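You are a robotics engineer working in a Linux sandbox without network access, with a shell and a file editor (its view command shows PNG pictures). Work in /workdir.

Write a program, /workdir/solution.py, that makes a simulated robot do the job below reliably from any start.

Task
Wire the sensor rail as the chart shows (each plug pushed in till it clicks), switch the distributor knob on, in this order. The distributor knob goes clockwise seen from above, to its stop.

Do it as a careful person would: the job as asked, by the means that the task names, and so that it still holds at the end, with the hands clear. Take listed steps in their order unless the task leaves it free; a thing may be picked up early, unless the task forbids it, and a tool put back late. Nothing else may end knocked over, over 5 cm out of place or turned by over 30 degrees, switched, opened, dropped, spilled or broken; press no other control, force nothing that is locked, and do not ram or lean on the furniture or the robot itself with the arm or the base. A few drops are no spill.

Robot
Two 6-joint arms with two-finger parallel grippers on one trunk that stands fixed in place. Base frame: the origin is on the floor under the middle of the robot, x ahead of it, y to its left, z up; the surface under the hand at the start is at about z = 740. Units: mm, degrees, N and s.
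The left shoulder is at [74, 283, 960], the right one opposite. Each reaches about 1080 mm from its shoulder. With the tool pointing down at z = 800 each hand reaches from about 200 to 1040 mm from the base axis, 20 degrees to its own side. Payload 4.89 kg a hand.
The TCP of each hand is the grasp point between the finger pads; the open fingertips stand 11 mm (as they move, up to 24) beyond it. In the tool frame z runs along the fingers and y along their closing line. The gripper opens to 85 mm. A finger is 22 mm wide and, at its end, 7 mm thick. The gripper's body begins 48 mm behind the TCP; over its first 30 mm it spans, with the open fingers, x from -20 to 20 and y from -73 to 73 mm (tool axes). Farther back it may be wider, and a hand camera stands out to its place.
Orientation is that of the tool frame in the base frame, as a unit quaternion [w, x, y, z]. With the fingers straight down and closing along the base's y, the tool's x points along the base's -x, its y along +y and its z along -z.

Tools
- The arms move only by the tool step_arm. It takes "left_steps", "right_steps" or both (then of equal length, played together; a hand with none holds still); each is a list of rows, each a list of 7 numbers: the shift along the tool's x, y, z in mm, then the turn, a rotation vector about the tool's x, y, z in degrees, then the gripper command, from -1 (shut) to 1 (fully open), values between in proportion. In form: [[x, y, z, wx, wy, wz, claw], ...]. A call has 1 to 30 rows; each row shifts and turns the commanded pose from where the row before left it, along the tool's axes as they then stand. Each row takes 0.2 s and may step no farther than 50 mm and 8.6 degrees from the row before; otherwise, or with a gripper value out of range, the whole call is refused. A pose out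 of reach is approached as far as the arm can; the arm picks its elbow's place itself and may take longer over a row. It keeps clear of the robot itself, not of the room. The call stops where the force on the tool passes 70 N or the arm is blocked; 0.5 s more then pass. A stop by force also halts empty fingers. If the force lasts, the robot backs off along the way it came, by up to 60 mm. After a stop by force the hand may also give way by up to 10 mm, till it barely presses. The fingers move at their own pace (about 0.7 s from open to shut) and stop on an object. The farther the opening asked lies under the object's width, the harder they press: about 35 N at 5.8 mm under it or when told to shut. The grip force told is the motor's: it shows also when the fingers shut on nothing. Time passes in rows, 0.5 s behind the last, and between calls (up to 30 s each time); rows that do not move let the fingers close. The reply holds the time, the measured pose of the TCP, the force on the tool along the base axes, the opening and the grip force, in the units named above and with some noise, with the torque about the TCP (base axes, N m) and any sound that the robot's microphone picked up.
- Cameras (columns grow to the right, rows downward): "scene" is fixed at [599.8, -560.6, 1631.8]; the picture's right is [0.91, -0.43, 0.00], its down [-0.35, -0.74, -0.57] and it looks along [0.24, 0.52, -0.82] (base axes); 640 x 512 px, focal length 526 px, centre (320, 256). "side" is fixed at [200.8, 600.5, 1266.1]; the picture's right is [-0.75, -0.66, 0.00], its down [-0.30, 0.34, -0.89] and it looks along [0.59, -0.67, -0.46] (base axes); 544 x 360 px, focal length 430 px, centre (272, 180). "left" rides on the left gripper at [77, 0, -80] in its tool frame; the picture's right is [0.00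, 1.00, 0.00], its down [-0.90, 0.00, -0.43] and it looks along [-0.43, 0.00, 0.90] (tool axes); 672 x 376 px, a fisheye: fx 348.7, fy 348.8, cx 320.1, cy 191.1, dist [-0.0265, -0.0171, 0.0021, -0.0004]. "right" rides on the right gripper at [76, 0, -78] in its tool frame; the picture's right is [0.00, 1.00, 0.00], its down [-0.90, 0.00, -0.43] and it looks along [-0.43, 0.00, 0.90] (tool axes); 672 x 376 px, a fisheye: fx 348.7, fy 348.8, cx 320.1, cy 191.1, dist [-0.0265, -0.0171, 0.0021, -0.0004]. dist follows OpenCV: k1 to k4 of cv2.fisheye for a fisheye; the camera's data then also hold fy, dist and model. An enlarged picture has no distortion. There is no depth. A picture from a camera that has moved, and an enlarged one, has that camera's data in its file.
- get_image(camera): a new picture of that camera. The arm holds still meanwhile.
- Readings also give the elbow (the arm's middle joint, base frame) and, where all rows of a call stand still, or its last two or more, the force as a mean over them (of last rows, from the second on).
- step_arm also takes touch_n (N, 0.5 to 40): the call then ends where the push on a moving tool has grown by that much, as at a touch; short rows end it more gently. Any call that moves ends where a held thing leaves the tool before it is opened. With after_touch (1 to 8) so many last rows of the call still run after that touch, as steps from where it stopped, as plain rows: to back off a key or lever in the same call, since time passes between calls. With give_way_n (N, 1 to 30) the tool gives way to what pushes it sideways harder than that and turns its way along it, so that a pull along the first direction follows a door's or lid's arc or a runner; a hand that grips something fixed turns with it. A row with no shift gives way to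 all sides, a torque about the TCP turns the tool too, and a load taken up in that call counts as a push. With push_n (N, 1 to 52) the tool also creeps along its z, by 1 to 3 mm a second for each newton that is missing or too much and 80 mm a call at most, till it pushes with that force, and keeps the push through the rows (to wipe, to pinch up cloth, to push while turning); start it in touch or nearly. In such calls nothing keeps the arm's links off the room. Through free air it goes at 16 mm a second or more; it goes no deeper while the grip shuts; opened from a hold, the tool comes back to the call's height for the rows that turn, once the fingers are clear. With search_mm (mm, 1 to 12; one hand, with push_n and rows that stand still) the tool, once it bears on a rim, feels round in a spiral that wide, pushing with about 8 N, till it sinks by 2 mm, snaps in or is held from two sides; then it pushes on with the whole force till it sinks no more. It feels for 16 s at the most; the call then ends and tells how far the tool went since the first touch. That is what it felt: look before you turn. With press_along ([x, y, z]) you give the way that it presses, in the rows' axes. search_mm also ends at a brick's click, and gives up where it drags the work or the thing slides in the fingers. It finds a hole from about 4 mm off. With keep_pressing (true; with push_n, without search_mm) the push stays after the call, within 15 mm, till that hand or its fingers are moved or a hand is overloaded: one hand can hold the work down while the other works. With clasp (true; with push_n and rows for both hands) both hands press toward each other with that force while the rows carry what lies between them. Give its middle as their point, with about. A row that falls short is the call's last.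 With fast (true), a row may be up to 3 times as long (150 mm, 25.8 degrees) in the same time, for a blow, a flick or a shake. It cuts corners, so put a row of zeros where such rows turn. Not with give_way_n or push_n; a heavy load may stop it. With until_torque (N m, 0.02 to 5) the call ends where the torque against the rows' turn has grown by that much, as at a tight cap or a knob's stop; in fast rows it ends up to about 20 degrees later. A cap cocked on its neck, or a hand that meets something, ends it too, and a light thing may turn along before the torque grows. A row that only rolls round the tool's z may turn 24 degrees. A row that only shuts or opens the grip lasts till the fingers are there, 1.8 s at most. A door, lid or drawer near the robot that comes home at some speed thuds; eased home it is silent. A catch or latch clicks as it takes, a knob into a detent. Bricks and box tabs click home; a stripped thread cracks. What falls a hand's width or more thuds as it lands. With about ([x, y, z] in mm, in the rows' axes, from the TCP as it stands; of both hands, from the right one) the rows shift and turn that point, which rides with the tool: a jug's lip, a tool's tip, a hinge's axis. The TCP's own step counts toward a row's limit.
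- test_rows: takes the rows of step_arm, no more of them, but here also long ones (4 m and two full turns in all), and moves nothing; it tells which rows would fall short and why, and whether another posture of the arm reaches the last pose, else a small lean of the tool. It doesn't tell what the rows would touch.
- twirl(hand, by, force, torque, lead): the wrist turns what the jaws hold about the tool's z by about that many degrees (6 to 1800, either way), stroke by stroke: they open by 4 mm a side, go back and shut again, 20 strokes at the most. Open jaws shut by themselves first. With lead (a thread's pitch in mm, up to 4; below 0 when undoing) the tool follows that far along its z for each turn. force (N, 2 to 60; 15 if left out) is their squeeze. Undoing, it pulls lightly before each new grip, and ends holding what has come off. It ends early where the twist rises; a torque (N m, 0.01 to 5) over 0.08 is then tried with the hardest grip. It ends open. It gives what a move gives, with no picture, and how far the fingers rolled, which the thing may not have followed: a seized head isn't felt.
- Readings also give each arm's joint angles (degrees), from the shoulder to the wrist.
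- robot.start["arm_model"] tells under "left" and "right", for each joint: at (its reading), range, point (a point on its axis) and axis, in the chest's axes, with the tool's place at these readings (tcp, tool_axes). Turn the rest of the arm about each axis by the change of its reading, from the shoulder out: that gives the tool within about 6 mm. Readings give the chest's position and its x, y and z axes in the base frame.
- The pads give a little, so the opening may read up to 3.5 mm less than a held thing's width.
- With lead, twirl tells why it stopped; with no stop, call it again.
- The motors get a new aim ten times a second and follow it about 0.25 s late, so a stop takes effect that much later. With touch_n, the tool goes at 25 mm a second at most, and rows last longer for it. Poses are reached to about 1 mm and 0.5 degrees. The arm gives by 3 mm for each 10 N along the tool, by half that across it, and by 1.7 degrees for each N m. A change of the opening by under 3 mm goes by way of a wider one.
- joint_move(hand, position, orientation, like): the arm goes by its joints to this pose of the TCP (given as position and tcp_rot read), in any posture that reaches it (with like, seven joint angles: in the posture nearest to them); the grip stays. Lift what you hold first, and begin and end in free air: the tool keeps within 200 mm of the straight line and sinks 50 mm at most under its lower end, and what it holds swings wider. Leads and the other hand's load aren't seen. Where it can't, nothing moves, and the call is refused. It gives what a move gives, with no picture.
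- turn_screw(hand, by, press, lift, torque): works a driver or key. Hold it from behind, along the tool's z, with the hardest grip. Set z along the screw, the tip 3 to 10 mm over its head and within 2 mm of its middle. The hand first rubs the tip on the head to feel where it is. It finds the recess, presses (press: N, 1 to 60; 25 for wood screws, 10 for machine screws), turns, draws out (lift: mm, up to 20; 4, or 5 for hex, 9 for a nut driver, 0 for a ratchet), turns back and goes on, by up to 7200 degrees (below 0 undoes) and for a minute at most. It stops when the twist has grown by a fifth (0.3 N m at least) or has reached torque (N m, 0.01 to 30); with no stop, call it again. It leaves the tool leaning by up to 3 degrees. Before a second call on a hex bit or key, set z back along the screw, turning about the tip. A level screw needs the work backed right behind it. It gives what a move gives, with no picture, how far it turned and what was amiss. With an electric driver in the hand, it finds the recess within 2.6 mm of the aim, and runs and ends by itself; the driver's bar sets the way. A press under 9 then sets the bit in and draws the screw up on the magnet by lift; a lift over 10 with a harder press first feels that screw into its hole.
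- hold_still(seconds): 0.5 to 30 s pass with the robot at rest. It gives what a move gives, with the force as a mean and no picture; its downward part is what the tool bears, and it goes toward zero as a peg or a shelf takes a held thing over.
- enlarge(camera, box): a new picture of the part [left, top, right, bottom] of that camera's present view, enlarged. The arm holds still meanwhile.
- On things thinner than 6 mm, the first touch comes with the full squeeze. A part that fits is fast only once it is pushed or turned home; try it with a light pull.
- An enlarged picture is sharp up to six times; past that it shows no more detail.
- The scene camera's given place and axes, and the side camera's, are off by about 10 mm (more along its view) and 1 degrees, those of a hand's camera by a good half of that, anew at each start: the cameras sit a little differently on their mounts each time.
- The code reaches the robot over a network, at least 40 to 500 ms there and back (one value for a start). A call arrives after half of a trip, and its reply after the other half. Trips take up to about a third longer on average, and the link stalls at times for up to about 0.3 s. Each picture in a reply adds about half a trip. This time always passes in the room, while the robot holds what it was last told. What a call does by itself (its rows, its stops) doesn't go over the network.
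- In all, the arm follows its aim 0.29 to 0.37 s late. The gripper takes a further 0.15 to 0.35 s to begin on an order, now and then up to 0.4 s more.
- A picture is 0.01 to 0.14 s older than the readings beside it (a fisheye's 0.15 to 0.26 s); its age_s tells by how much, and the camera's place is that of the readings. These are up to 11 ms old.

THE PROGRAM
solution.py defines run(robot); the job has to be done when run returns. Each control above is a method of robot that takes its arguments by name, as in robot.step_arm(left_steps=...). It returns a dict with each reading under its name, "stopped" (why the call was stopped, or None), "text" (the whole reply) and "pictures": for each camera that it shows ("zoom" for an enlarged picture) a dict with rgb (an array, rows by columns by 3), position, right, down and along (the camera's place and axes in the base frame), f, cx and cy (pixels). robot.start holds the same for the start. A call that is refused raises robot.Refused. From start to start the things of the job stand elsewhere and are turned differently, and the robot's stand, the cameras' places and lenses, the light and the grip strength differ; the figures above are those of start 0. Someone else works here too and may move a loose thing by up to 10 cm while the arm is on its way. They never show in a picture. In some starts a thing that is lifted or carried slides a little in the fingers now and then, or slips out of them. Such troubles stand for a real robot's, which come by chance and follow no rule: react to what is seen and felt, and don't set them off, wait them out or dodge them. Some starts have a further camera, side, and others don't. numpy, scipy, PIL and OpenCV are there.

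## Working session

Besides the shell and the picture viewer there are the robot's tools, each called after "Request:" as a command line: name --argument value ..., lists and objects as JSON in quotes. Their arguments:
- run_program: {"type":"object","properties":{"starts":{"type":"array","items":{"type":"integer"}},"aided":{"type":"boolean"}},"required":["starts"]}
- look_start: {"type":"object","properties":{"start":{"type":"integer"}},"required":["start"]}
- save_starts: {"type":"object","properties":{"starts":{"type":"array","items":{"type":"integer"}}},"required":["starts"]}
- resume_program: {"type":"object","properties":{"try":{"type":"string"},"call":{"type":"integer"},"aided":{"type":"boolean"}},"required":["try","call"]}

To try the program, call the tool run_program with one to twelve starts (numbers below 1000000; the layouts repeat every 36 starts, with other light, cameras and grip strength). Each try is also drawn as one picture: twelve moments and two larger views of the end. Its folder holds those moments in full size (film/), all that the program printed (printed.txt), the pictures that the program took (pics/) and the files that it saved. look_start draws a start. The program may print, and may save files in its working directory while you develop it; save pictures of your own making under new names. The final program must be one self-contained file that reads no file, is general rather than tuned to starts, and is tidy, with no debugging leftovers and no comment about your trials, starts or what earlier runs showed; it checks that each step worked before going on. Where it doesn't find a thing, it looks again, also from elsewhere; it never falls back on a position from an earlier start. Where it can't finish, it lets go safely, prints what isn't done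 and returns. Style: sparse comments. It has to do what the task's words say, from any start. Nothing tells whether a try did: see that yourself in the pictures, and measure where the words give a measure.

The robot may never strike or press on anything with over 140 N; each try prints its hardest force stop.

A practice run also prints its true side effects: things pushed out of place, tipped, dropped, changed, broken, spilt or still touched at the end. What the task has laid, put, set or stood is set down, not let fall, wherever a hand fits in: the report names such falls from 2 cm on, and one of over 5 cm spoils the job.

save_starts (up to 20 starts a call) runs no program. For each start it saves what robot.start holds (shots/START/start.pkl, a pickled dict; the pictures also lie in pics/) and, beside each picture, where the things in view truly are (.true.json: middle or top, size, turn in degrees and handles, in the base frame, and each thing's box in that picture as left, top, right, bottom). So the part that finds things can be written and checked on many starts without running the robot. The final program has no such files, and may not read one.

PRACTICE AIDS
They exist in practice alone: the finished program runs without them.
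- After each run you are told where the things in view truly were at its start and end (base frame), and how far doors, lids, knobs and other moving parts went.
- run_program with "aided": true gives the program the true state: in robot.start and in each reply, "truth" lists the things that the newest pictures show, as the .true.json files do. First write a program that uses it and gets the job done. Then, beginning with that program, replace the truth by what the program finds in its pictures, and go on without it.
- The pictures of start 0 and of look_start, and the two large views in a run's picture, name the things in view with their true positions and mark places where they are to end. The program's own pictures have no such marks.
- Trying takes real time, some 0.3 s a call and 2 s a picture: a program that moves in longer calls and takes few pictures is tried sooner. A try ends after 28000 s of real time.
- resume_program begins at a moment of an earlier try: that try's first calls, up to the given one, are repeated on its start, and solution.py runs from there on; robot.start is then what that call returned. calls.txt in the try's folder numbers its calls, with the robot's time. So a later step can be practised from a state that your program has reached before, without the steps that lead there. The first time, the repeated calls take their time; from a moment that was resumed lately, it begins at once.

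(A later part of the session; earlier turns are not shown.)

```bash
cd /workdir && cat src/b_see.py
```

```text
def sample(image, cells):
    flat = np.reshape(cells, (-1, 2)).T
    return map_coordinates(image, flat, order=1, mode="nearest").reshape(np.shape(cells)[:-1])


def distance_to(point, points):
    return np.linalg.norm(points - point, axis=-1).min()


def rail_blocks():
    """The rail as boxes, each given by its spans in x, y and z."""
    blocks = [((1, 55), (-PLATE_END, PLATE_END), (0, PLATE_TOP)), ((0, 55), (-126, 126), (PLATE_TOP, RAIL_TOP))]
    return blocks + [((0, 55), (y - 19, y + 19), (PLATE_TOP, RAIL_TOP)) for y in SOCKETS.values() if abs(y) > 126]


class TopView:
    """Pictures from one viewpoint, laid flat on the table: how yellow and how black each place is."""

    def __init__(self, views, xs, ys, pitch=1.0, height=4.0):
        self.view, self.pitch, self.height = views[0], pitch, height
        self.corner = np.array([xs[0], ys[0]], float)
        self.ground = lattice(height * Z, X, Y, np.arange(*xs, pitch), np.arange(*ys, pitch))
        hidden = np.zeros(self.ground.shape[:2], np.uint8)
        for spans in rail_blocks() + [((30, 400), (-PLATE_END, PLATE_END), (0, 1))]:
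            outline = self.cells(list(itertools.product(*spans)))[:, ::-1]
            cv2.fillConvexPoly(hidden, cv2.convexHull(outline.round().astype(np.int32)), 1)
        hidden = cv2.dilate(hidden, disc(1.5 / pitch).astype(np.uint8))
        self.known = np.zeros(hidden.shape, np.float32)
        self.colour = {"yellow": self.known.copy(), "black": self.known.copy()}
        self.shine = self.known.copy()
        for view in views:
            image, seen = view.warp(self.ground)
            seen &= hidden == 0
            light = image[seen & (self.ground[..., 0] > min(-280, xs[1] - 30))]
            if len(light) < 100:
                continue
            image /= np.median(light[light.sum(1) >= np.median(light.sum(1))], axis=0)
            value = image.max(-1)
            tint = (image[..., 0] + image[..., 1]) / 2 - image[..., 2]
            plain = np.where(seen & (tint < 0.25 * value), 150 * value, 130).clip(0, 255).astype(np.uint8)
            small = cv2.resize(plain, None, fx=pitch / 2, fy=pitch / 2, interpolation=cv2.INTER_AREA)
            backdrop = cv2.resize(cv2.medianBlur(small, 23), value.shape[::-1]).astype(np.float32) / 150 + 0.01
            yellow = tint / (0.7 * value + 0.3 * backdrop + 0.05)
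            self.colour["yellow"][seen] = np.clip((yellow - 0.15) / 0.4, 0, 1)[seen]
            self.colour["black"][seen] = np.clip((0.75 - value / backdrop) / 0.4, 0, 1)[seen]
            self.shine[seen] = np.clip((image.min(-1) / np.maximum(backdrop, 0.9) - 1) / 0.35, 0, 1)[seen]
            self.known[seen] = np.clip(backdrop / 0.25 - 1, 0, 1)[seen]
        self.colour["black"] *= 1 - self.colour["yellow"]

    def cells(self, points):
        return (self.view.at_height(points, self.height)[..., :2] - self.corner) / self.pitch

    def at(self, image, points):
        return sample(image, self.cells(points))

    def hide(self, plug):
        line = self.cells(plug.along(np.array([TAIL + 3, TIP])))[:, ::-1].round().astype(np.int32)
        for image in (self.known, *self.colour.values()):
            cv2.polylines(image, [line], False, 0, round(16 / self.pitch))


@dataclass(eq=False)
class Plug:
    colour: str
    position: np.ndarray
    yaw: float
    score: float = 1.0
    socket: str = None
    dip: float = 0.0

    @property
    def axes(self):
        return turn("ZY", self.yaw, self.dip)

    def along(self, u):
        way = heading(self.yaw) * np.cos(np.radians(self.dip)) - Z * np.sin(np.radians(self.dip))
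        return self.position + np.multiply.outer(u, way)

    @cached_property
    def points(self):
        return self.along(np.arange(BODY_REAR, TIP - 5, 4))


@cache
def seated_plug(colour, socket):
    return Plug(colour, socket_point(socket) + SEATED_X * X, 0.0, socket=socket)


def still_seated(top, plug):
    """Whether the rear of a plug shows where it was pushed in."""
    shown = []
    for across in (-2, 0, 2):
        points = plug.along(np.arange(TAIL - 6, BODY_REAR, 1.5)) + across * Y
        known = top.at(top.known, points)
        shown.append(1 - (known * (1 - top.at(top.colour[plug.colour], points))).sum() / (known.sum() + 1))
    return max(shown) > 0.45


def plug_likeness(top, shade, positions, yaws):
    """How much the colour map looks like a plug with its cable at each of these poses, up to about 1."""
    ahead, left = heading(yaws)[..., None, :], heading(yaws + 90)[..., None, :]

    def patch(us, vs, image=shade):
        u, v = np.array(list(itertools.product(us, vs)), float).T[..., None]
        return top.at(image, positions[..., None, :] + u * ahead + v * left).mean(-1)

    def sides(us, vs):
        return np.array([patch(us, vs), patch(us, np.negative(vs))])

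    body = np.concatenate([sides((-15, -11, -7), (5,)), sides((-3, 1, 4), (5,))])
    cable, collar = patch((-22, -26, -31, -36), (0,)), patch((10, 13, 16), (-3, 0, 3), top.shine)
    beside = 0.2 * sides((-16, -9, -2, 5), (11,)).min(0) + 0.15 * sides((-23, -27, -31), (7,)).mean(0)
    before = 0.35 * sides((11, 15, 19), (3, 7)).mean(0) + 0.25 * sides((24, 30, 36), (4, 9)).max(0)
    return 0.35 * body.min(0) + 0.42 * body.mean(0) + (0.23 + 0.4 * collar) * cable - beside - before


def find_plugs(top, colour, most, floor=0.36):
    """The plugs of one colour that lie on the table, the clearest first."""
    shade = top.colour[colour]
    if colour == "black":
        # Glare greys a black plug and draws a bright streak along it.
        shade = np.minimum(1.35 * cv2.morphologyEx(shade, cv2.MORPH_CLOSE, disc(4.5 / top.pitch).astype(np.uint8)), 1)
    shade = cv2.GaussianBlur(shade, None, 0.8 / top.pitch)
    every = slice(None, None, round(2 / top.pitch))
    thick = (mean_over(shade * top.known, disc(5.5 / top.pitch)) > 0.35)[every, every]
    bodies = top.view.at_height(top.ground[every, every][thick], PLUG_R)
    bodies = bodies[np.argsort(-top.at(mean_over(shade, disc(6 / top.pitch)), bodies))[:2500]]
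    yaws = np.arange(-180, 180, 12.0)
    middles = bodies[:, None] - BODY_MIDDLE * heading(yaws)
    scores = plug_likeness(top, shade, middles, np.broadcast_to(yaws, middles.shape[:2]))
    plugs = []
    while len(plugs) < most and scores.max(initial=0) > floor:
        i, k = np.unravel_index(scores.argmax(), scores.shape)
        plugs.append(Plug(colour, middles[i, k], yaws[k], scores[i, k]))
        near = cdist(bodies, plugs[-1].along(np.arange(TAIL - 8, TIP, 2))).min(1) < 9
        scores[np.outer(near, np.abs(wrap(yaws - yaws[k])) < 70)] = 0
        scores[near] -= 0.15
    return plugs


def trace(top, plug, ends, stride=4.0, beam=250):
    """Follow the cable from a plug by a beam search. Returns {end: (cost, path)} for the ends that it reaches,
    and for an unseen end, with a score of 0, where the cable's length runs out."""
    own = cv2.GaussianBlur(top.colour[plug.colour], None, 1.2 / top.pitch)
    other = cv2.dilate(sum(top.colour.values()) - top.colour[plug.colour], disc(1 / top.pitch).astype(np.uint8))
    excused = np.maximum.reduce([other, 1 - top.known, top.ground[..., 0] < TABLE_EDGE])
    miss = np.minimum(np.clip(1 - own / 0.85, 0, 1) ** 2, 1 - 0.75 * excused)
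    ends = [end for end in ends if end is not plug and not (end.socket and plug.socket)]
    tails, necks = (top.cells([p.along(u) for p in ends + [plug]]) * top.pitch for u in (TAIL, BODY_REAR))
    inward = yaw_of(necks - tails)
    angle = np.radians(inward[-1] + np.array([165, 172, 180, 188, 195]))
    place, bend, cost = np.tile(tails[-1], (5, 1)), np.zeros(5), np.zeros(5)
    bends = np.radians([-24, -16, -11, -7, -3, 0, 3, 7, 11, 16, 24])
    history, arrivals = [], {}
    for step in range(1, int(1.12 * CABLE_LENGTH / stride)):
        parent = np.repeat(np.arange(len(cost)), len(bends))
        new_bend = np.tile(bends, len(cost))
        angle = angle[parent] + new_bend
        place = place[parent] + stride * np.stack([np.cos(angle), np.sin(angle)], -1)
        cost = cost[parent] + 15 * (new_bend - bend[parent]) ** 2 + 2 * new_bend ** 2
        cost += 2 * sample(miss, place / top.pitch)
        order = np.argsort(cost)
        key = np.column_stack([place[order] / 2, angle[order] / 0.12]).round() @ [1e7, 1e3, 1]
        keep = order[np.sort(np.unique(key, return_index=True)[1])[:beam]]
        place, angle, cost = place[keep], angle[keep], cost[keep]
        bend = 0.6 * bend[parent[keep]] + 0.4 * new_bend[keep]
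        history.append((place, parent[keep]))
        surplus = step * stride - CABLE_LENGTH
        if surplus < -90:
            continue
        if 0 <= surplus < stride and plug.score > 0.6:
            tail, yaw = np.array([*(place[0] + top.corner), PLUG_R]), wrap(np.degrees(angle[0]))
            unseen = Plug(plug.colour, tail - TAIL * heading(yaw), yaw, 0.0)
            if top.at(top.known, unseen.position) > 0.5 and tail[0] < 30 or tail[0] < TABLE_EDGE:
                arrivals[unseen] = (cost[0] + 12, step, 0)
        for end, tail, way_in in zip(ends, tails, inward):
            total = cost + (np.linalg.norm(place - tail, axis=1) / 3) ** 2 + (surplus / 9) ** 2
            total += (wrap(np.degrees(angle) - way_in) / 20) ** 2
            if total.min() < arrivals.get(end, (100,))[0]:
                arrivals[end] = (total.min(), step, total.argmin())
    found = {}
    for end, (total, steps, index) in arrivals.items():
        path = []
        for places, parents in history[steps - 1::-1]:
            path.append(places[index])
            index = parents[index]
        path = np.array([tails[-1]] + path[::-1]) + top.corner
        run = stride * np.arange(len(path))
        heights = np.full(len(path), CABLE_R)
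        if plug.socket or end.socket:
            heights = np.interp(run if plug.socket else run[::-1], [0, 30, 190], [SOCKET_Z, 42, CABLE_R])
        found[end] = (total, top.view.at_height(np.column_stack([path, np.full(len(path), top.height)]), heights))
    return found


@dataclass(eq=False)
class Lead:
    """Its ends are the left and the right plug as seen from the cable's middle; path runs from left to right."""
    ends: tuple
    path: np.ndarray
    doubt: float = 0.0

    @property
    def colour(self):
        return self.ends[0].colour

    @property
    def loose(self):
        return [plug for plug in self.ends if plug.socket is None]

    @property
    def most_doubt(self):
        """A lead that is known to start at a socket is believed more readily."""
        return 40.0 * (3 - len(self.loose))

    @cached_property
    def points(self):
        return np.concatenate([self.path[::2], *(plug.points for plug in self.ends)])

    @cached_property
    def middle(self):
        return self.points.mean(0)

    @property
    def bend(self):
        return self.path[len(self.path) // 2]

    def index_of(self, plug):
        return 0 if plug is self.ends[0] else len(self.path) - 1

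    def has(self, plug):
        return any(end.colour == plug.colour and np.linalg.norm(end.position - plug.position) < 9 for end in self.ends)


def possible_leads(top, colour, count, seated, before):
    """The ways in which plugs of a colour may be joined. Those that lie as they lay before likely keep their partners."""
    plugs = seated + find_plugs(top, colour, 2 * count - len(seated) + 4)
    options = {}
    for plug in plugs:
        for end, (cost, path) in trace(top, plug, plugs).items():
            middle = path[len(path) // 2]
            if min(plug.score, end.score) > 0.8:
                cost = min(cost, 25 + cost / 8)  # between two clear plugs, a kinked cable will do
            cost += sum(20 * max(0.0, 0.8 - p.score) for p in (plug, end)) + abs(middle[1] - top.view.eye[1]) / 200
            owners = [next((lead for lead in before if lead.has(p)), None) for p in (plug, end)]
            cost += -4 if owners[0] and owners[0] is owners[1] else 3 * sum(o is not None for o in owners)
            leftward = np.cross(end.position - middle, plug.position - middle)[2] > 0
            lead = Lead((plug, end), path, cost) if leftward else Lead((end, plug), path[::-1], cost)
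            pair = frozenset(lead.ends)
            if cost < (options[pair].doubt if pair in options else lead.most_doubt):
                options[pair] = lead
    return list(options.values())


def likeliest_leads(options, count):
    """Up to count of the options that share neither a plug nor most of their cable."""
    @cache
    def apart(lead, other):
        shared = (cdist(lead.path[:, :2], other.path[:, :2]).min(1) < 5).mean()
        return shared < 0.6 and not any(lead.has(plug) for plug in other.ends)

    def sets(options, count):
        yield []
        for i, lead in enumerate(options if count else []):
            for rest in sets([other for other in options[i + 1:] if apart(lead, other)], count - 1):
                yield [lead, *rest]

    return min(sets(options, count), key=lambda leads: sum(lead.doubt - lead.most_doubt for lead in leads))


def close_view(view, point):
    return TopView([view], (point[0] - 65, point[0] + 65), (point[1] - 65, point[1] + 65), 0.25, PLUG_R)


def find_again(top, guess):
    """The plug nearest to where one was seen before, or None if none is near."""
    near = [p for p in find_plugs(top, guess.colour, 6, 0.25) if abs(wrap(p.yaw - guess.yaw)) < 40
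            and np.linalg.norm(p.position - guess.position) < 22]
    return max(near, key=lambda p: p.score - np.linalg.norm(p.position - guess.position) / 50, default=None)


def outline_contrast(top, shade, plug, blur):
    """How sharply the colour ends along the outline of a plug."""
    us = np.array([-25.0, -23, -21, -19.5, *np.linspace(-14, 6, 9)])
    radii = np.interp(us, [-26.5, -17, -16], [2.8, 4.6, 6.8])[:, None]
    way, sight = plug.axes[:, 0], unit(top.view.eye - plug.position)
    side = unit(np.cross(sight, way))
    arc = np.radians(np.arange(-50, 51, 20))[:, None]
    rim = plug.along(BODY_FRONT + 0.4) + 6.8 * (np.cos(arc) * np.cross(way, side) + np.sin(arc) * side)
    points = np.concatenate([plug.along(us) + radii * side, plug.along(us) - radii * side, rim])
    outward = np.repeat([side, -side, way], [len(us), len(us), len(arc)], axis=0)
    inner, outer = top.at(shade, np.array([points - blur * outward, points + blur * outward]))
    return (inner - outer).mean()


def fit_plug(tops, guess):
    """A plug's pose from close views. It may lie aslant or on a cable; guess is its pose as if it lay flat in the first."""
    def flat(v):
        return replace(guess, position=np.array([v[0], v[1], PLUG_R]), yaw=v[2] * 3)

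    def raised(v):
        plug = flat(v)
        ends = tops[0].view.at_height(plug.along(np.array([BODY_REAR, BODY_FRONT])), PLUG_R + 2 * v[3] + np.array([v[4], -v[4]]))
        way = unit(ends[1] - ends[0])
        return replace(plug, position=ends[1] - BODY_FRONT * way, yaw=float(yaw_of(way)), dip=-np.degrees(np.arcsin(way[2])))

    def fit(model, starts, views, blurs):
        for blur in blurs:
            shades = [cv2.GaussianBlur(top.colour[guess.colour], None, 0.7 * blur / top.pitch) for top in views]
            cost = lambda v: -np.mean([outline_contrast(top, shade, model(v), blur) for top, shade in zip(views, shades)])
            start = np.array(min(starts, key=cost))
            simplex = start + blur * np.eye(len(start) + 1, len(start), -1)
            best = minimize(cost, start, method="Nelder-Mead", options={"initial_simplex": simplex, "xatol": 0.03, "fatol": 1e-3})
            starts = [best.x]
        return best.x, -best.fun

    starts = [[*guess.along(u)[:2], guess.yaw / 3 + twist] for u in (-3.0, 0.0, 3.0) for twist in (-2, 0, 2)]
    first, _ = fit(flat, starts, tops[:1], (1.5, 0.6))
    level, level_score = fit(flat, [first], tops, (0.6,))
    starts = [[*first, lift, slant] for lift in np.arange(0, 18, 1.0) for slant in np.arange(-4, 9, 1.0)]
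    free, free_score = fit(raised, starts, tops, (1.5, 0.6))
    if level_score > 0.9 * free_score:
        return replace(flat(level), score=level_score)
    return replace(raised(free), score=free_score)


def find_cable(top, colour, point, yaw):
    """The place and direction of a cable near where it was seen before, or None."""
    shifts, yaws = np.meshgrid(np.arange(-12, 12.1, 0.5), yaw + np.arange(-21, 22, 3.0))
    middles = point + shifts[..., None] * heading(np.array(yaw + 90))
    lines = middles[..., None, :] + np.arange(-12, 13, 2)[:, None] * heading(yaws)[..., None, :]
    shade = lambda across: top.at(top.colour[colour], lines + across * heading(yaws + 90)[..., None, :]).mean(-1)
    score = (shade(-1.3) + shade(1.3) - shade(-4) - shade(4)) / 2 - np.abs(shifts) / 80
    best = np.unravel_index(score.argmax(), score.shape)
    return (middles[best], yaws[best]) if score[best] > 0.3 else None


def clutter_beside(top, colours, point, yaw, inner, outer):
    """The area of these colours where the fingers would come down on either side of a point."""
    across = np.arange(inner, outer, 0.5)
    zone = lattice(point, heading(np.array(yaw)), heading(np.array(yaw + 90)), np.arange(-13, 13, 0.5), [*across, *-across])
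    return sum((top.at(top.colour[colour], zone) > 0.75).sum() for colour in colours) / 4
```

```bash
cd /workdir && cat src/c_plan.py src/dev.py; cat tops2.py brief.py
```

```text
def grasp_pose(point, yaw, pitch=0.0):
    """The tool's pose with its fingertips on either side of the point: on the table, unless the point is raised."""
    axes = tool_axes(yaw, pitch)
    height = FINGERTIP * np.cos(np.radians(pitch)) + 11 * abs(np.sin(np.radians(pitch))) + max(0.0, point[2] - PLUG_R - 2)
    return point + axes[:, 2] * (height - point[2]) / axes[2, 2], axes


def arch(point, yaw, hang, forward):
    """The poses that raise a lead by a point of its cable, in an arc toward its plugs, till it hangs clear of all else."""
    position, axes = grasp_pose(point, yaw)
    places = [position + (1 - np.cos(t)) * forward + hang * np.sin(t) * Z for t in np.radians(np.arange(0, 91, 15))]
    return [(place, axes) for place in places + [places[-1] + 60 * Z]]


def raising(hand, lead, point, yaw, hang, share=0.6):
    """The poses that lift a lead, going that share of the way toward its plugs if the hand can, or None."""
    toward = ((lead.ends[0].position + lead.ends[1].position) / 2 - point) * [1, 1, 0]
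    options = (arch(point, yaw, hang, (share - less) * toward) for less in (0, 0.2, 0.4, 0.6, 0.9))
    return next((poses for poses in options if hand.reaches([poses[0], poses[-1]])), None)


def can_raise(hand, lead):
    return any(raising(hand, lead, lead.path[len(lead.path) // 2 + i], 90, HANG) for i in (0, -10, 10))


def laying(hand, spot, yaw, hang):
    """The poses that lay a hanging lead out on a spot, its plugs touching first, or None if the hand cannot reach them."""
    bend = np.array([max(spot.bend[0], TABLE_EDGE + 0.6 * (hang - HANG)), spot.bend[1], CABLE_R])
    upright = arch(bend, np.copysign(90, yaw), hang, (HANG + 10) * X)[::-1]
    for lean in (0, -15, 15, 28):
        tilt = turn("y", lean)
        poses = [(place + FINGERTIP * (tilt @ Z - Z) + abs(lean) / 6 * Z, tilt @ axes) for place, axes in upright]
        if hand.reaches([poses[0], poses[-1]]):
            return poses
    return None


def hoisting(plug, spot, k):
    """The way of a plug's tip that hoists its lead and lays that out on a spot, the other plug first."""
    near, far = spot.ends[k].position, spot.ends[1 - k].position
    up = [plug.position + rise for rise in ([-50, 0, 30], [-90, 0, 250], [-70, 0, 440])]
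    down = [far + rise for rise in ([125, 0, 475], [125, 0, 410], [85, 0, 360], [10, 0, 290], [-50, 0, 220])]
    return up + down + [(near + far) / 2 + [-55, 0, 160], near + [-15, 0, 100]]


def gripper_gap(pose, points, opening=OPENING):
    """How far the nearest of the points is outside the gripper's outline, which takes in the room between the fingers."""
    x, y, z = ((points - pose[0]) @ pose[1]).T
    back = FINGERTIP - z
    half = opening / 2
    wide = np.interp(back, [6, 9, 38, 50, 95], [half + 6.5, half + 13.5, half + 13.5, half + 31, 68])
    deep = np.interp(back, [36, 40, 58, 62, 106, 110], [11, 14, 14, 20, 20, 56])
    return np.maximum(np.maximum(np.abs(y) - wide, np.abs(x) - deep), -back - 8).min(initial=99.0)


def crowding(pose, plugs=(), cables=(), opening=OPENING):
    """How much plugs and cables are in the way of a grasp: 0 not at all, 0.6 just touching, up to 1.3."""
    gaps = [gripper_gap(pose, plug.points, opening) - PLUG_R for plug in plugs]
    gaps += [gripper_gap(pose, cable, opening) - CABLE_R for cable in cables]
    return float(np.clip(0.6 - min(gaps, default=99) / 15, 0, 1.3))


def outline(*groups):
    return ConvexHull(np.concatenate(groups)[:, :2]).equations


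def depth_in(area, points):
    """How far the deepest of the points is inside a convex outline; below 0 if all are outside."""
    return -(points[:, :2] @ area[:, :2].T + area[:, 2]).max(1).min()


def polyline(corners, count):
    return np.concatenate([np.linspace(p, q, count, endpoint=False) for p, q in itertools.pairwise(corners)])


def wire_sockets(wire):
    return sorted(wire[:2], key=lambda name: -SOCKETS[name])


def wire_at(socket):
    return next(wire for wire in CHART if socket in wire)


def partner_of(socket):
    return next(name for name in wire_at(socket)[:2] if name != socket)


@cache
def rail_points():
    points = [np.stack(np.meshgrid(*(np.linspace(a, b, int(b - a) // 7 + 2) for a, b in spans)), -1).reshape(-1, 3)
              for spans in rail_blocks() + [((20, 50), (60, 90), (RAIL_TOP, 98))]]
    return np.concatenate(points)


@cache
def finished(wire):
    """The loop that a wire is expected to make."""
    ends = tuple(seated_plug(wire[2], name) for name in wire_sockets(wire))
    middle, tail = (ends[0].position + ends[1].position) / 2 * Y, SEATED_X + TAIL
    half = ends[0].position[1] - middle[1]
    apex = tail - 28 - np.sqrt(136 ** 2 - (half - 28) ** 2)
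    leg = polyline([(tail, half, SOCKET_Z), (tail - 28, 0.93 * half, 42), (apex + 22, 32, 22), (apex + 6, 18, 15), (apex, 0, 15)], 12)
    return Lead(ends, np.concatenate([leg, leg[::-1] * [1, -1, 1]]) + middle)


@cache
def layouts(colour):
    """The ways in which a lead can be laid out afresh: as a U with its plugs toward the rail."""
    leads = []
    for x, y in itertools.product((TABLE_EDGE + 222, TABLE_EDGE + 192), np.arange(-540, 541, 20.0)):
        ends = tuple(Plug(colour, np.array([x, y + aside, PLUG_R]), 0.0) for aside in (46, -46))
        leg = polyline([(TAIL, 46, CABLE_R), (-170, 34, CABLE_R), (-192, 0, CABLE_R)], 15)
        leads.append(Lead(ends, np.concatenate([leg, leg[::-1] * [1, -1, 1]]) + [x, y, 0]))
    return leads


def swung(colour, socket, yaw):
    """The loose plug of a lead whose other plug is in the socket, with its half of the cable turned by yaw."""
    bend = np.array([-203, SOCKETS[socket] + np.clip(yaw, -40, 40), PLUG_R])
    return Plug(colour, bend + 190 * heading(np.array(yaw)), yaw)


def trailing(plug, socket):
    """Where a plug is expected once the other plug of its lead is in the socket: the stiff cable pushes it ahead."""
    aside = plug.position[1] - SOCKETS[socket]
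    x = min(plug.position[0] + 22, np.interp(abs(aside), [290, 380], [-20, -100]))
    aside = np.sign(aside) * max(np.interp(abs(aside), [0, 170, 260, 320, 450], [0, 170, 230, 260, 285]), -1.1 * x)
    return Plug(plug.colour, np.array([x, SOCKETS[socket] + aside, PLUG_R]), float(yaw_of([x + 205, 0.65 * aside])))


@cache
def usual_grasp(plug):
    return grasp_pose(plug.along(BODY_MIDDLE), plug.yaw, 15)


@cache
def crowded_by(plug, lead):
    return crowding(usual_grasp(plug), lead.ends, [lead.path])


@cache
def footprint(lead):
    return outline(lead.points)


@cache
def overlap(lead, other):
    """How much two leads would lie on each other: 0 well apart, about 1 just touching, up to 3."""
    depth = max(depth_in(footprint(lead), other.points), depth_in(footprint(other), lead.points))
    return float(np.clip(1.4 + depth / 14, 0, 3))


@cache
def hindrance(plug, wire):
    """What a finished wire costs a loose plug: it may be in the fingers' way, or enclose the plug."""
    enclosed = np.clip(0.5 + depth_in(footprint(finished(wire)), plug.position[None]) / 40, 0, 1)
    return max(crowded_by(plug, finished(wire)), 0.8 * enclosed)


class Step:
    """A wire laid with a lead, beginning with the lead's end k."""

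    def __init__(self, lead, k, wire, can_bring):
        self.lead, self.wire = lead, wire
        self.first, second = lead.ends[k], lead.ends[1 - k]
        self.socket = wire_sockets(wire)[k]
        self.later = trailing(second, self.socket)
        aside = (SOCKETS[self.socket] - second.position[1]) * (1 - 2 * k)
        crossed = min(distance_to(point, lead.path[-len(lead.path) // 3:]) for point in lead.path[:len(lead.path) // 3]) < 14
        self.effort = np.linalg.norm(self.first.position - socket_point(self.socket)) / 800 + 1.2 * crossed
        self.effort += np.clip((60 - aside) / 40, 0, 3) + max(0, aside - 290) / 60 + max(0, abs(self.first.yaw) - 55) / 40
        self.effort += 2 * crowding(usual_grasp(self.first), [second])
        if self.effort < 3 or lead not in layouts(lead.colour):
            self.effort += 9 * (not can_bring(self.first, self.socket)) + 1.2 * (not can_bring(self.later, partner_of(self.socket)))
        self.area = outline(lead.points, finished(wire).points, self.later.points)
        self.hindered_by, self.blocked_by = cache(self._hindered_by), cache(self._blocked_by)

    def _hindered_by(self, wire):
        on_plugs = hindrance(self.first, wire) + max(hindrance(plug, wire) for plug in (*self.lead.ends, self.later))
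        return 1.3 * on_plugs + 0.1 * overlap(self.lead, finished(wire))

    def _blocked_by(self, lead):
        depth = depth_in(self.area, lead.points)
        if depth < -45:
            return 0.0
        return float(np.clip(0.8 + depth / 14, 0, 3)) + 2 * crowded_by(self.first, lead) + 1.5 * crowded_by(self.later, lead)

    def cost(self, wires):
        return self.effort + sum(self.hindered_by(wire) for wire in CHART if wire not in wires)


class Planner:
    """Chooses the order of the wires, their leads, and which leads are to be laid out afresh or put aside first."""

    def __init__(self, hands, can_bring, can_lift, tried_spots):
        self.tried_spots = tried_spots
        self.move_cost = 1 + max(0, len(tried_spots) - 3) / 3
        self.lifters = cache(lambda lead: {hand for hand in hands if can_lift(lead) and can_raise(hand, lead)})
        self.layers = cache(lambda spot: {hand for hand in hands if laying(hand, spot, 90, HANG)})
        self.step = cache(lambda lead, k, wire: Step(lead, k, wire, can_bring))
        self.spots = cache(lambda colour: [spot for spot in layouts(colour) if self.layers(spot)])
        self.fresh_steps, self.moving, self.best = cache(self._fresh_steps), cache(self._moving), cache(self._best)

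    def _fresh_steps(self, wire, wires):
        near = [spot for spot in self.spots(wire[2]) if abs(spot.middle[1] - finished(wire).middle[1]) < 200]
        options = sorted(((step.cost(wires), step) for step in (self.step(spot, k, wire) for spot in near for k in (0, 1))), key=itemgetter(0))
        return [option for option in options[:24] if option[0] < options[0][0] + 0.7]

    def _moving(self, lead, spot):
        relays = 1 if self.lifters(lead) & self.layers(spot) else 2.3 if self.lifters(lead) else 50
        repeats = sum(np.linalg.norm(tried.middle - spot.middle) < 15 for tried in self.tried_spots)
        return relays * self.move_cost + np.linalg.norm(lead.middle - spot.middle) / 1200 + 0.8 * repeats

    def _best(self, lying, put_aside, wires, order):
        best = (np.inf, ())
        for wire, source in itertools.product(order[:1] or wires, lying | put_aside):
            if source.colour != wire[2]:
                continue
            ways = [(cost + self.moving(source, step.lead), step) for cost, step in self.fresh_steps(wire, wires)]
            if source in lying:
                ways += [(step.cost(wires), step) for step in (self.step(source, k, wire) for k in (0, 1))]
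            limits = {lead: self.move_cost + 0.2 if self.lifters(lead) else np.inf for lead in lying - {source}}
            for cost, step in ways:
                cost += sum(min(step.blocked_by(lead), limit) for lead, limit in limits.items())
                if cost < best[0]:
                    aside = frozenset(lead for lead, limit in limits.items() if step.blocked_by(lead) > limit)
                    rest, steps = self.best(lying - aside - {source}, (put_aside | aside) - {source}, wires - {wire}, order[1:])
                    if cost + rest < best[0]:
                        best = (cost + rest, ((source, step, aside),) + steps)
        return best if best[1] else (0.0, ())

    def plan(self, leads, wires, order=()):
        """The cost and the steps, each as (its lead as that lies now, step, leads to put aside before it)."""
        return self.best(frozenset(leads), frozenset(), frozenset(wires), tuple(order))

    def parking(self, lead, leads, wires, order, clash):
        """Spots for a lead, each with its cost. clash tells what speaks against a spot right now."""
        spots = [spot for spot in self.spots(lead.colour) if self.lifters(lead) & self.layers(spot)]
        spots = sorted(((clash(spot), spot) for spot in spots), key=itemgetter(0))
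        return [(cost + self.plan({*leads, spot} - {lead}, wires, order)[0] + self.moving(lead, spot), spot)
                for cost, spot in spots if cost < spots[0][0] + 2]


import pickle, time as _time
LOG = []
def _jpg(p):
    q = dict(p); q['rgb'] = cv2.imencode('.jpg', p['rgb'][:, :, ::-1], [cv2.IMWRITE_JPEG_QUALITY, 96, cv2.IMWRITE_JPEG_SAMPLING_FACTOR, cv2.IMWRITE_JPEG_SAMPLING_FACTOR_444])[1]; return q
_look = Hand.look
def _dev_look(self, at=None):
    import sys
    v = _look(self, at)
    f = sys._getframe(1)
    while f.f_code.co_name.startswith('<'): f = f.f_back
    rec = dict(tag=f.f_code.co_name, side=self.side, pic=_jpg(v.picture), mount=self.mount.copy(), frame=self.frame, pos=self.position, axes=self.axes,
               opening=self.opening, clock=self.reply['clock'], truth=_TRUTH.get('t'))
    with open('log.pkl', 'ab') as fh: pickle.dump(rec, fh)
    return v
Hand.look = _dev_look
_TRUTH = {}
class _Spy:
    def __init__(s, r): s._r = r; s.start = r.start; s.Refused = r.Refused; s.n = 0
    def __getattr__(s, k):
        f = getattr(s._r, k)
        def g(**kw):
            r = f(**kw); s.n += 1
            if 'truth' in r and r['pictures']: _TRUTH['t'] = r['truth']
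            if k == 'step_arm':
                import sys
                side = 'left' if 'left_steps' in kw else 'right'
                fr = sys._getframe(1); names = []
                while fr and len(names) < 3:
                    if fr.f_code.co_name not in ('follow', 'move', 'shift', 'go', 'g'): names.append(fr.f_code.co_name)
                    fr = fr.f_back
                extra = [l[:110] for l in r['text'].split('\n') if not l.startswith(('left', 'right', 'chest', 'clock'))]
                with open('trace.txt', 'a') as fh: builtins.print(s.n, r['clock'], side[0], '<'.join(names[:2]), r[side + '_position'], 'F', r[side + '_ft_force'], 'o', r[side + '_opening'], r[side + '_gripper_force'], *extra, file=fh)
            return r
        return g
_run = run
def run(robot):
    _run(_Spy(robot))

_survey = Job.survey
_vf = Job.view_from
_N = [0]
def _dev_vf(self, eye):
    self._top = _vf(self, eye); self._views = getattr(self, '_views', 0) + 1
    if self._views == 1: self._top0 = self._top
    return self._top
def _dev_survey(self):
    self._views = 0; before = self.leads
    out = _survey(self)
    top = self._top0
    im = np.ascontiguousarray((_image(top) * 170).clip(0, 255).astype(np.uint8)[..., ::-1])
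    cv2.imwrite('raw%02d.jpg' % _N[0], im[::-1, ::-1])
    for l in self.leads + self.loops:
        cv2.polylines(im, [top.cells(l.path)[:, ::-1].round().astype(np.int32)], False, (255, 0, 0), 1)
        for p, c in zip(l.ends, ((0, 0, 255), (0, 160, 0))):
            a, b = top.cells(p.along(np.array([-18., 27])))[:, ::-1].round().astype(int)
            cv2.arrowedLine(im, tuple(map(int, a)), tuple(map(int, b)), c, 1)
    cv2.imwrite('top%02d.jpg' % _N[0], im[::-1, ::-1])
    with open('state.pkl', 'ab') as fh:
        pickle.dump(dict(n=_N[0], clock=self.hand.reply['clock'], seated=list(self.seated), views=self._views,
            leads=[dict(doubt=l.doubt, path=l.path, ends=[vars(p) for p in l.ends]) for l in self.leads + self.loops]), fh)
    print('S%d t=%.0f views %d leads %d/%d doubt' % (_N[0], self.hand.reply['clock'], self._views, len(self.leads), len(self.open_wires)), [int(l.doubt) for l in self.leads])
    _N[0] += 1
    return out
Job.view_from = _dev_vf; Job.survey = _dev_survey

import builtins
def print(*a):
    with open('log.txt', 'a') as fh: builtins.print(*a, file=fh)
    if str(a[0]).startswith(('Giving', 'Trying', 'The ', 'EXP')): builtins.print(*a)

_tv = TopView.__init__
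def _dev_tv(self, views, *a, **k):
    _tv(self, views, *a, **k); self.views = views
TopView.__init__ = _dev_tv
def _image(top):
    out = np.zeros(top.ground.shape, np.float32)
    for v in top.views:
        im, seen = v.warp(top.ground)
        light = im[seen & (top.ground[..., 0] > -280) & (top.ground[..., 0] < 0)]
        if len(light) > 100: out[seen] = (im / np.median(light[light.sum(1) >= np.median(light.sum(1))], axis=0))[seen]
    return out
def _after(owner, name, say):
    f = owner[name] if isinstance(owner, dict) else getattr(owner, name)
    def g(*a, **k):
        r = f(*a, **k); say(r, *a, **k); return r
    owner.__setitem__(name, g) if isinstance(owner, dict) else setattr(owner, name, g)
def _before(owner, name, say):
    f = getattr(owner, name)
    def g(*a, **k):
        say(*a, **k); return f(*a, **k)
    setattr(owner, name, g)
_after(globals(), 'fit_plug', lambda p, *a: print("  fit", p.position.round(1), round(p.yaw), round(p.dip), round(p.score, 2)))
_before(Job, 'plug_in', lambda s, lead, p, socket: print("plug", p.colour, p.position.round(), round(p.yaw), "->", socket))
_before(Job, 'drag', lambda s, lead, p, socket: print("drag", p.colour, p.position.round(), round(p.yaw)))
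_before(Job, 'put_down', lambda s, h, hold, p: print("  down", p.position.round(), round(p.yaw)))
_before(Job, 'take_cable', lambda s, h, lead, i, pt, yaw: print("relay" if len(lead.loose) == 2 else "  cable", lead.colour, lead.middle[:2].round(), "at", 4 * (i - len(lead.path) // 2), "->", s.moves and s.moves[-1].bend[:2].round()))
_before(Job, 'feel_seated', lambda s, plugs: plugs and print("feel", [p.socket for p in plugs]))
_after(Job, 'push_in', lambda ok, s, h, hold, socket: print("  insert", socket, (h.point(hold.tip) - socket_point(socket)).round(1), ok, h.reply['stopped'] and h.reply['stopped'][:60]))
_after(Job, 'lamp_light', lambda v, s, h: print("lamp", round(float(v), 2)))
def _say_plan(r, *a):
    import sys
    if sys._getframe(2).f_code.co_name == 'plan':
        print("plan", round(r[0], 2), [(s.wire[0], source and int(source.middle[1]), "" if s.lead is source else int(s.lead.middle[1]), [int(lead.middle[1]) for lead in aside]) for source, s, aside in r[1]])
_after(Planner, 'plan', _say_plan)
_before(Job, 'start_over', lambda s, p: print("EXP start over", p.socket))
import sys
from show import *
ims=[]
for a in sys.argv[2:]:
    d,ks=a.split(':')
    for k in ks.split(','): ims.append(lab(cv2.imread(f'runs/{d}/top{int(k):02d}.jpg')[20:470,180:1060,::-1],d.split('start')[1]+':'+k))
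cols=int(sys.argv[1]); sheet(ims,cols,w=min(880,1800//cols))
import sys,re
out=''
for l in open(sys.argv[1]+('/log.txt' if __import__('os').path.exists(sys.argv[1]+'/log.txt') else '/printed.txt')):
    l=re.sub(r'\s+',' ',l.strip()).replace('[ ','[').replace('. 7.]',']').replace('. ',' ').replace('yellow','Y').replace('black','B')
    if l.startswith('S') and ' t=' in l: m=re.match(r'(S\d+) t=(\d+) views (\d) leads (\S+)',l); out+='\n%s %s v%s %s'%m.groups()
    elif l.startswith('fit'): out+='' if ' 7 ]' in l else ' |'+l
    elif l.startswith('insert') and 'True' in l: out+=' OK'
    elif l.startswith('plan'): out+=' |plan '+l.split()[1]+' '+','.join(x[:2] for x in re.findall(r"\('(\w+)'",l))
    else: out+=' |'+l.replace('bring ','').replace('Trying again: ','!')
print(out)
```

```bash
cd /workdir && for s in 268 280 270; do echo "== $s"; python brief.py runs/026_start$s | cut -c1-220; done
```

```text
== 268

S0 65 v1 6/6 |plan 6.81 PA,EJ,TO,LI,ST,CL |relay Y [-195 -192.] at 0 -> [-287 378.]
S1 155 v4 6/6 |plan 4.86 PA,EJ,TO,LI,CL,ST |plug Y [-79 -84] -24 -> PART OK
S2 234 v4 6/6 |plug Y [-37 -57] 36 -> PORT 8 OK
S3 303 v4 5/5 |plan 4.69 EJ,TO,LI,CL,ST |relay B [-315 -270.] at 0 -> [-317 -22.] |!the fingers closed to 0.1 mm.
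S4 357 v4 5/5 |plan 4.84 EJ,TO,LI,CL,ST |relay B [-315 -270.] at -16 -> [-317 -42.] |!the fingers closed to 0.0 mm.
S5 412 v4 5/5 |plan 4.88 EJ,TO,LI,CL,ST |relay B [-316 -270.] at 16 -> [-287 -22.] |!the fingers closed to 0.1 mm.
S6 466 v4 5/5 |plan 5.0 EJ,TO,LI,CL,ST |relay B [-315 -270.] at 28 -> [-287 -42.] |!the fingers closed to 0.0 mm.
S7 522 v4 5/5 |plan 5.67 EJ,TO,LI,CL,ST |relay B [-315 -270.] at -32 -> [-317 -22.] |!the fingers closed to 0.0 mm.
S8 580 v4 5/5 |plan 6.34 EJ,TO,LI,CL,ST |relay B [-315 -270.] at 44 -> [-317 -42.] |!the fingers closed to 0.0 mm.
S9 636 v4 5/5 |plan 7.04 EJ,TO,LI,CL,ST |relay B [-316 -270.] at -52 -> [-287 -42.] |!the fingers closed to 0.0 mm.
S10 693 v4 5/5 |plan 7.67 EJ,TO,LI,CL,ST |relay B [-315 -270.] at -64 -> [-287 -22.] |!the fingers closed to 0.2 mm.
S11 753 v4 5/5 |plan 8.34 EJ,TO,LI,CL,ST |relay B [-316 -270.] at 64 -> [-317 -2.] |!the fingers closed to 2.0 mm.
S12 811 v4 5/5 |plan 8.67 EJ,TO,LI,CL,ST |plug B [-245 -253] 12 -> PORT 4 OK
S13 872 v1 5/5 |plug B [-207 -110] -120 -> EJECT OK
S14 926 v1 4/4 |plan 3.25 TO,LI,CL,ST |relay Y [-116 187.] at 16 -> [-317 -302.]
S15 986 v1 4/4 |plan 1.66 TO,LI,CL,ST |plug Y [-120 -269] 0 -> PORT 6 OK
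S16 1042 v1 4/4 |plug Y [-126 -311] -60 -> TOOL |fit [-128.4 -308.5 8.6] -64 0 0.81 OK
S17 1088 v1 3/3 |plan 1.35 LI,CL,ST |plug B [-63 46] -24 -> PORT 5 OK
S18 1136 v1 3/3 |plug B [-36 89] 12 -> LIFT OK
S19 1182 v1 2/2 |plan 1.22 CL,ST |plug Y [-150 241] 24 -> PORT 2 OK
S20 1239 v1 2/2 |plug Y [-39 221] 24 -> CLAMP OK
S21 1282 v1 1/1 |plan 0.9 ST |plug Y [-98 345] 12 -> PORT 1 OK
S22 1331 v1 1/1 |plug Y [-109 369] 72 -> STOP OK |lamp 0.44 |lamp 1.7 |The rail is wired and the distributor is on.
== 280

S0 75 v1 6/6 |plan 6.42 LI,ST,CL,EJ,TO,PA |relay Y [-212 155.] at 0 -> [-317 -422.]
S1 146 v1 6/6 |plan 4.91 LI,ST,CL,EJ,TO,PA |plug B [-36 181] 0 -> LIFT OK
S2 196 v1 6/6 |plug B [-34 121] 0 -> PORT 5 OK
S3 247 v1 5/5 |plan 4.59 ST,CL,EJ,TO,PA |plug Y [-168 260] -12 -> PORT 1 OK
S4 339 v4 5/5 |plug Y [-342 88] -96 -> STOP |!the plug is not where it was.
S5 391 v4 5/5 |drag Y [-342 90] -96 |cable Y [-194 126.] at 148 -> [] |!the cable is not where it was.
S6 440 v4 5/5 |drag Y [-342 90] -96 |cable Y [-194 126.] at 132 -> [] |!the cable is not where it was.
S7 492 v4 5/5 |drag Y [-342 90] -96 |!neither the plug nor its cable can be grasped.
S8 533 v4 5/5 |plug Y [-342 88] -96 -> STOP |!the plug is not where it was.
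S9 582 v4 5/5 |EXP start over PORT 1 |down [-96 194] 0
S10 682 v1 5/5 |plan 4.47 ST,CL,EJ,TO,PA |plug Y [-94 197] 0 -> PORT 1 |fit [-96 195.4 9.1] 2 4 0.82 OK
S11 736 v1 5/5 |plug Y [-96 298] 48 -> STOP OK
S12 797 v1 4/4 |plan 4.3 CL,EJ,TO,PA |relay Y [-167 -67.] at 0 -> [-317 298.]
S13 860 v1 4/4 |plan 2.99 CL,EJ,TO,PA |plug Y [-128 251] 0 -> PORT 2 OK
S14 917 v1 4/4 |plug Y [-114 317] 60 -> CLAMP OK
S15 977 v1 3/3 |plan 2.72 EJ,TO,PA |relay B [-226 -230.] at 0 -> [-287 -122.]
S16 1038 v1 3/3 |plan 1.98 EJ,TO,PA |plug B [-98 -76] 0 -> PORT 4 OK
S17 1091 v1 3/3 |plug B [-71 -127] -24 -> EJECT OK
S18 1140 v1 2/2 |plan 1.44 TO,PA |plug Y [-39 -252] 36 -> TOOL OK
S19 1189 v1 2/2 |plug Y [-61 -211] 24 -> PORT 6 OK
S20 1240 v1 1/1 |plan 1.36 PA |relay Y [-211 -422.] at 0 -> [-317 -342.]
S21 1296 v1 1/1 |plan 0.29 PA |plug Y [-126 -292] 0 -> PORT 8 OK
S22 1352 v1 1/1 |plug Y [-114 -360] -60 -> PART OK |lamp 0.46 |lamp 2.02 |The rail is wired and the distributor is on.
== 270

S0 65 v1 6/6 |plan 9.97 ST,LI,PA,CL,EJ,TO |relay Y [-121 266.] at 4 -> [-287 358.]
S1 129 v1 6/6 |plan 7.92 ST,LI,CL,PA,EJ,TO |plug Y [-107 208] -36 -> STOP OK
S2 181 v1 6/6 |plug Y [-140 111] -60 -> PORT 1 OK
S3 228 v1 5/5 |plan 7.82 LI,CL,PA,EJ,TO |!the lead cannot be lifted.
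S4 245 v1 5/5 |plan 9.05 PA,LI,EJ,CL,TO |relay B [-119 -27.] at -40 -> [-287 58.] |!a cable lies in the fingers' way.
S5 268 v1 5/5 |plan 9.05 PA,LI,EJ,CL,TO |relay B [-120 -27.] at 44 -> [-317 58.] |!a cable lies in the fingers' way.
S6 287 v1 5/5 |plan 9.05 PA,LI,EJ,CL,TO |relay B [-120 -26.] at -8 -> [-287 78.] |!a cable lies in the fingers' way.
S7 313 v1 5/5 |plan 9.0 PA,LI,EJ,CL,TO |!the lead cannot be lifted.
S8 329 v1 5/5 |plan 12.91 PA,CL,LI,TO,EJ |relay Y [-204 -123.] at -52 -> [-287 -182.] |!a cable lies in the fingers' way.
S9 354 v1 5/5 |plan 13.02 PA,CL,LI,TO,EJ |relay Y [-206 -124.] at -4 -> [-287 -182.] |!a cable lies in the fingers' way.
S10 374 v1 5/5 |plan 13.39 PA,CL,LI,TO,EJ |relay Y [-206 -123.] at -20 -> [-287 -202.]
S11 431 v1 5/5 |plan 9.07 PA,CL,LI,EJ,TO |!the lead cannot be lifted.
S12 447 v1 5/5 |plan 12.98 PA,LI,EJ,CL,TO |!the lead cannot be lifted.
S13 462 v1 5/5 |plan 16.29 PA,CL,LI,TO,EJ |plug Y [-112 -126] 12 -> PORT 8 OK
S14 512 v1 5/5 |plug Y [-88 -240] -12 -> PART OK
S15 562 v1 4/4 |plan 7.09 LI,CL,EJ,TO |plug B [-24 -37] 12 -> PORT 5 OK
S16 612 v1 4/4 |drag B [-40 -11] 12 |cable B [-106 -8.] at -132 -> [] |down [-252 209] 105 |!the lead could not be carried to its place.
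S17 667 v2 4/4 |drag B [-21 -21] -12 |cable B [-100 -10.] at 100 -> [] |down [-236 212] 100
S18 707 v1 4/4 |drag B [-166 199] 60 |cable B [-149 52.] at -128 -> [] |down [-252 209] 105
S19 754 v1 4/4 |plug B [-241 208] 96 -> LIFT OK
S20 807 v1 3/3 |plan 6.37 EJ,CL,TO |relay Y [-203 -169.] at -4 -> [-287 -422.]
S21 869 v1 3/3 |plan 7.36 EJ,CL,TO |plug B [-98 -269] 0 -> PORT 4 OK
S22 929 v1 3/3 |plug B [-94 -281] -60 -> EJECT OK
S23 979 v1 2/2 |plan 4.58 CL,TO |plug Y [-104 289] -12 -> PORT 2 OK
S24 1037 v1 2/2 |plug Y [-91 335] 60 -> CLAMP OK
S25 1083 v1 1/1 |plan 3.99 TO |plug Y [-104 -415] -12 -> PORT 6 |!a cable lies in the fingers' way.
S26 1102 v1 1/1 |plan 5.17 TO |plug Y [-90 -436] 0 -> TOOL |!a cable lies in the fingers' way.
S27 1118 v1 1/1 |plan 12.79 TO |plug Y [-108 -413] -12 -> PORT 6 |!the plug cannot be grasped.
S28 1128 v1 1/1 |plan 3.99 TO |plug Y [-106 -415] -12 -> PORT 6 |!a cable lies in the fingers' way.
S29 1144 v1 1/1 |plan 5.17 TO |plug Y [-90 -436] 0 -> TOOL |!a cable lies in the fingers' way.
S30 1161 v1 1/1 |plan 12.79 TO |plug Y [-108 -413] -12 -> PORT 6 |!the plug cannot be grasped.
S31 1171 v1 1/1 |plan 3.99 TO |plug Y [-106 -415] -12 -> PORT 6 |!a cable lies in the fingers' way.
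S32 1188 v1 1/1 |plan 5.17 TO |plug Y [-90 -436] 0 -> TOOL |!the fingers met something on their way down.
S33 1214 v1 1/1 |plan 12.73 TO |plug Y [-106 -413] -12 -> PORT 6 |!the plug cannot be grasped.
S34 1223 v1 1/1 |plan 3.79 TO |plug Y [-106 -413] -12 -> PORT 6 |!the fingers met something on their way down.
S35 1252 v1 1/1 |plan 5.17 TO |plug Y [-90 -434] 0 -> TOOL |!the fingers met something on their way down.
S36 1279 v1 1/1 |plan 12.79 TO |plug Y [-106 -413] -12 -> PORT 6 |!the plug cannot be grasped.
S37 1289 v1 1/1 |plan 3.79 TO |plug Y [-106 -413] -12 -> PORT 6 OK
S38 1351 v1 1/1 |drag Y [-21 -297] -36 |cable Y [-89 -160.] at 168 -> [] |down [-220 -274] -95
S39 1394 v1 1/1 |plug Y [-221 -272] -96 -> TOOL OK |feel ['STOP', 'PORT 1', 'PORT 8', 'PART', 'PORT 5', 'LIFT', 'PORT 4', 'EJECT', 'PORT 2', 'CLAMP', 'PORT 6', 'TOOL'] |lamp 0.42 |lamp 1.99 |The rail is wired and the dis
```

```bash
cd /workdir && python tops2.py 2 026_start268:0,1,3,11,12,13 && cp v/a.png v/n268.png && python tops2.py 2 026_start280:3,4,9,10 && cp v/a.png v/n280.png && python tops2.py 2 026_start270:0,3,11,20,21,25,37,38 && cp v/a.png v/n270.png; cat show.py | head -40
```

```text
import pickle,sys,cv2,numpy as np
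def sheet(ims,cols,w=480,out='v/a.png',h=None):
    ims=[cv2.resize(i,(w,int(i.shape[0]*w/i.shape[1])),interpolation=cv2.INTER_AREA) for i in ims]
    rows=[]
    for k in range(0,len(ims),cols):
        r=ims[k:k+cols]; H=max(i.shape[0] for i in r)
        r=[np.vstack([i,np.zeros((H-i.shape[0],w,3),np.uint8)]) for i in r]+[np.zeros((H,w,3),np.uint8)]*(cols-len(r))
        rows.append(np.hstack(r))
    cv2.imwrite(out,np.vstack(rows))
def lab(im,t):
    im=np.ascontiguousarray(im[:,:,::-1]); cv2.putText(im,str(t),(5,22),0,.7,(0,0,255),2); return im
```

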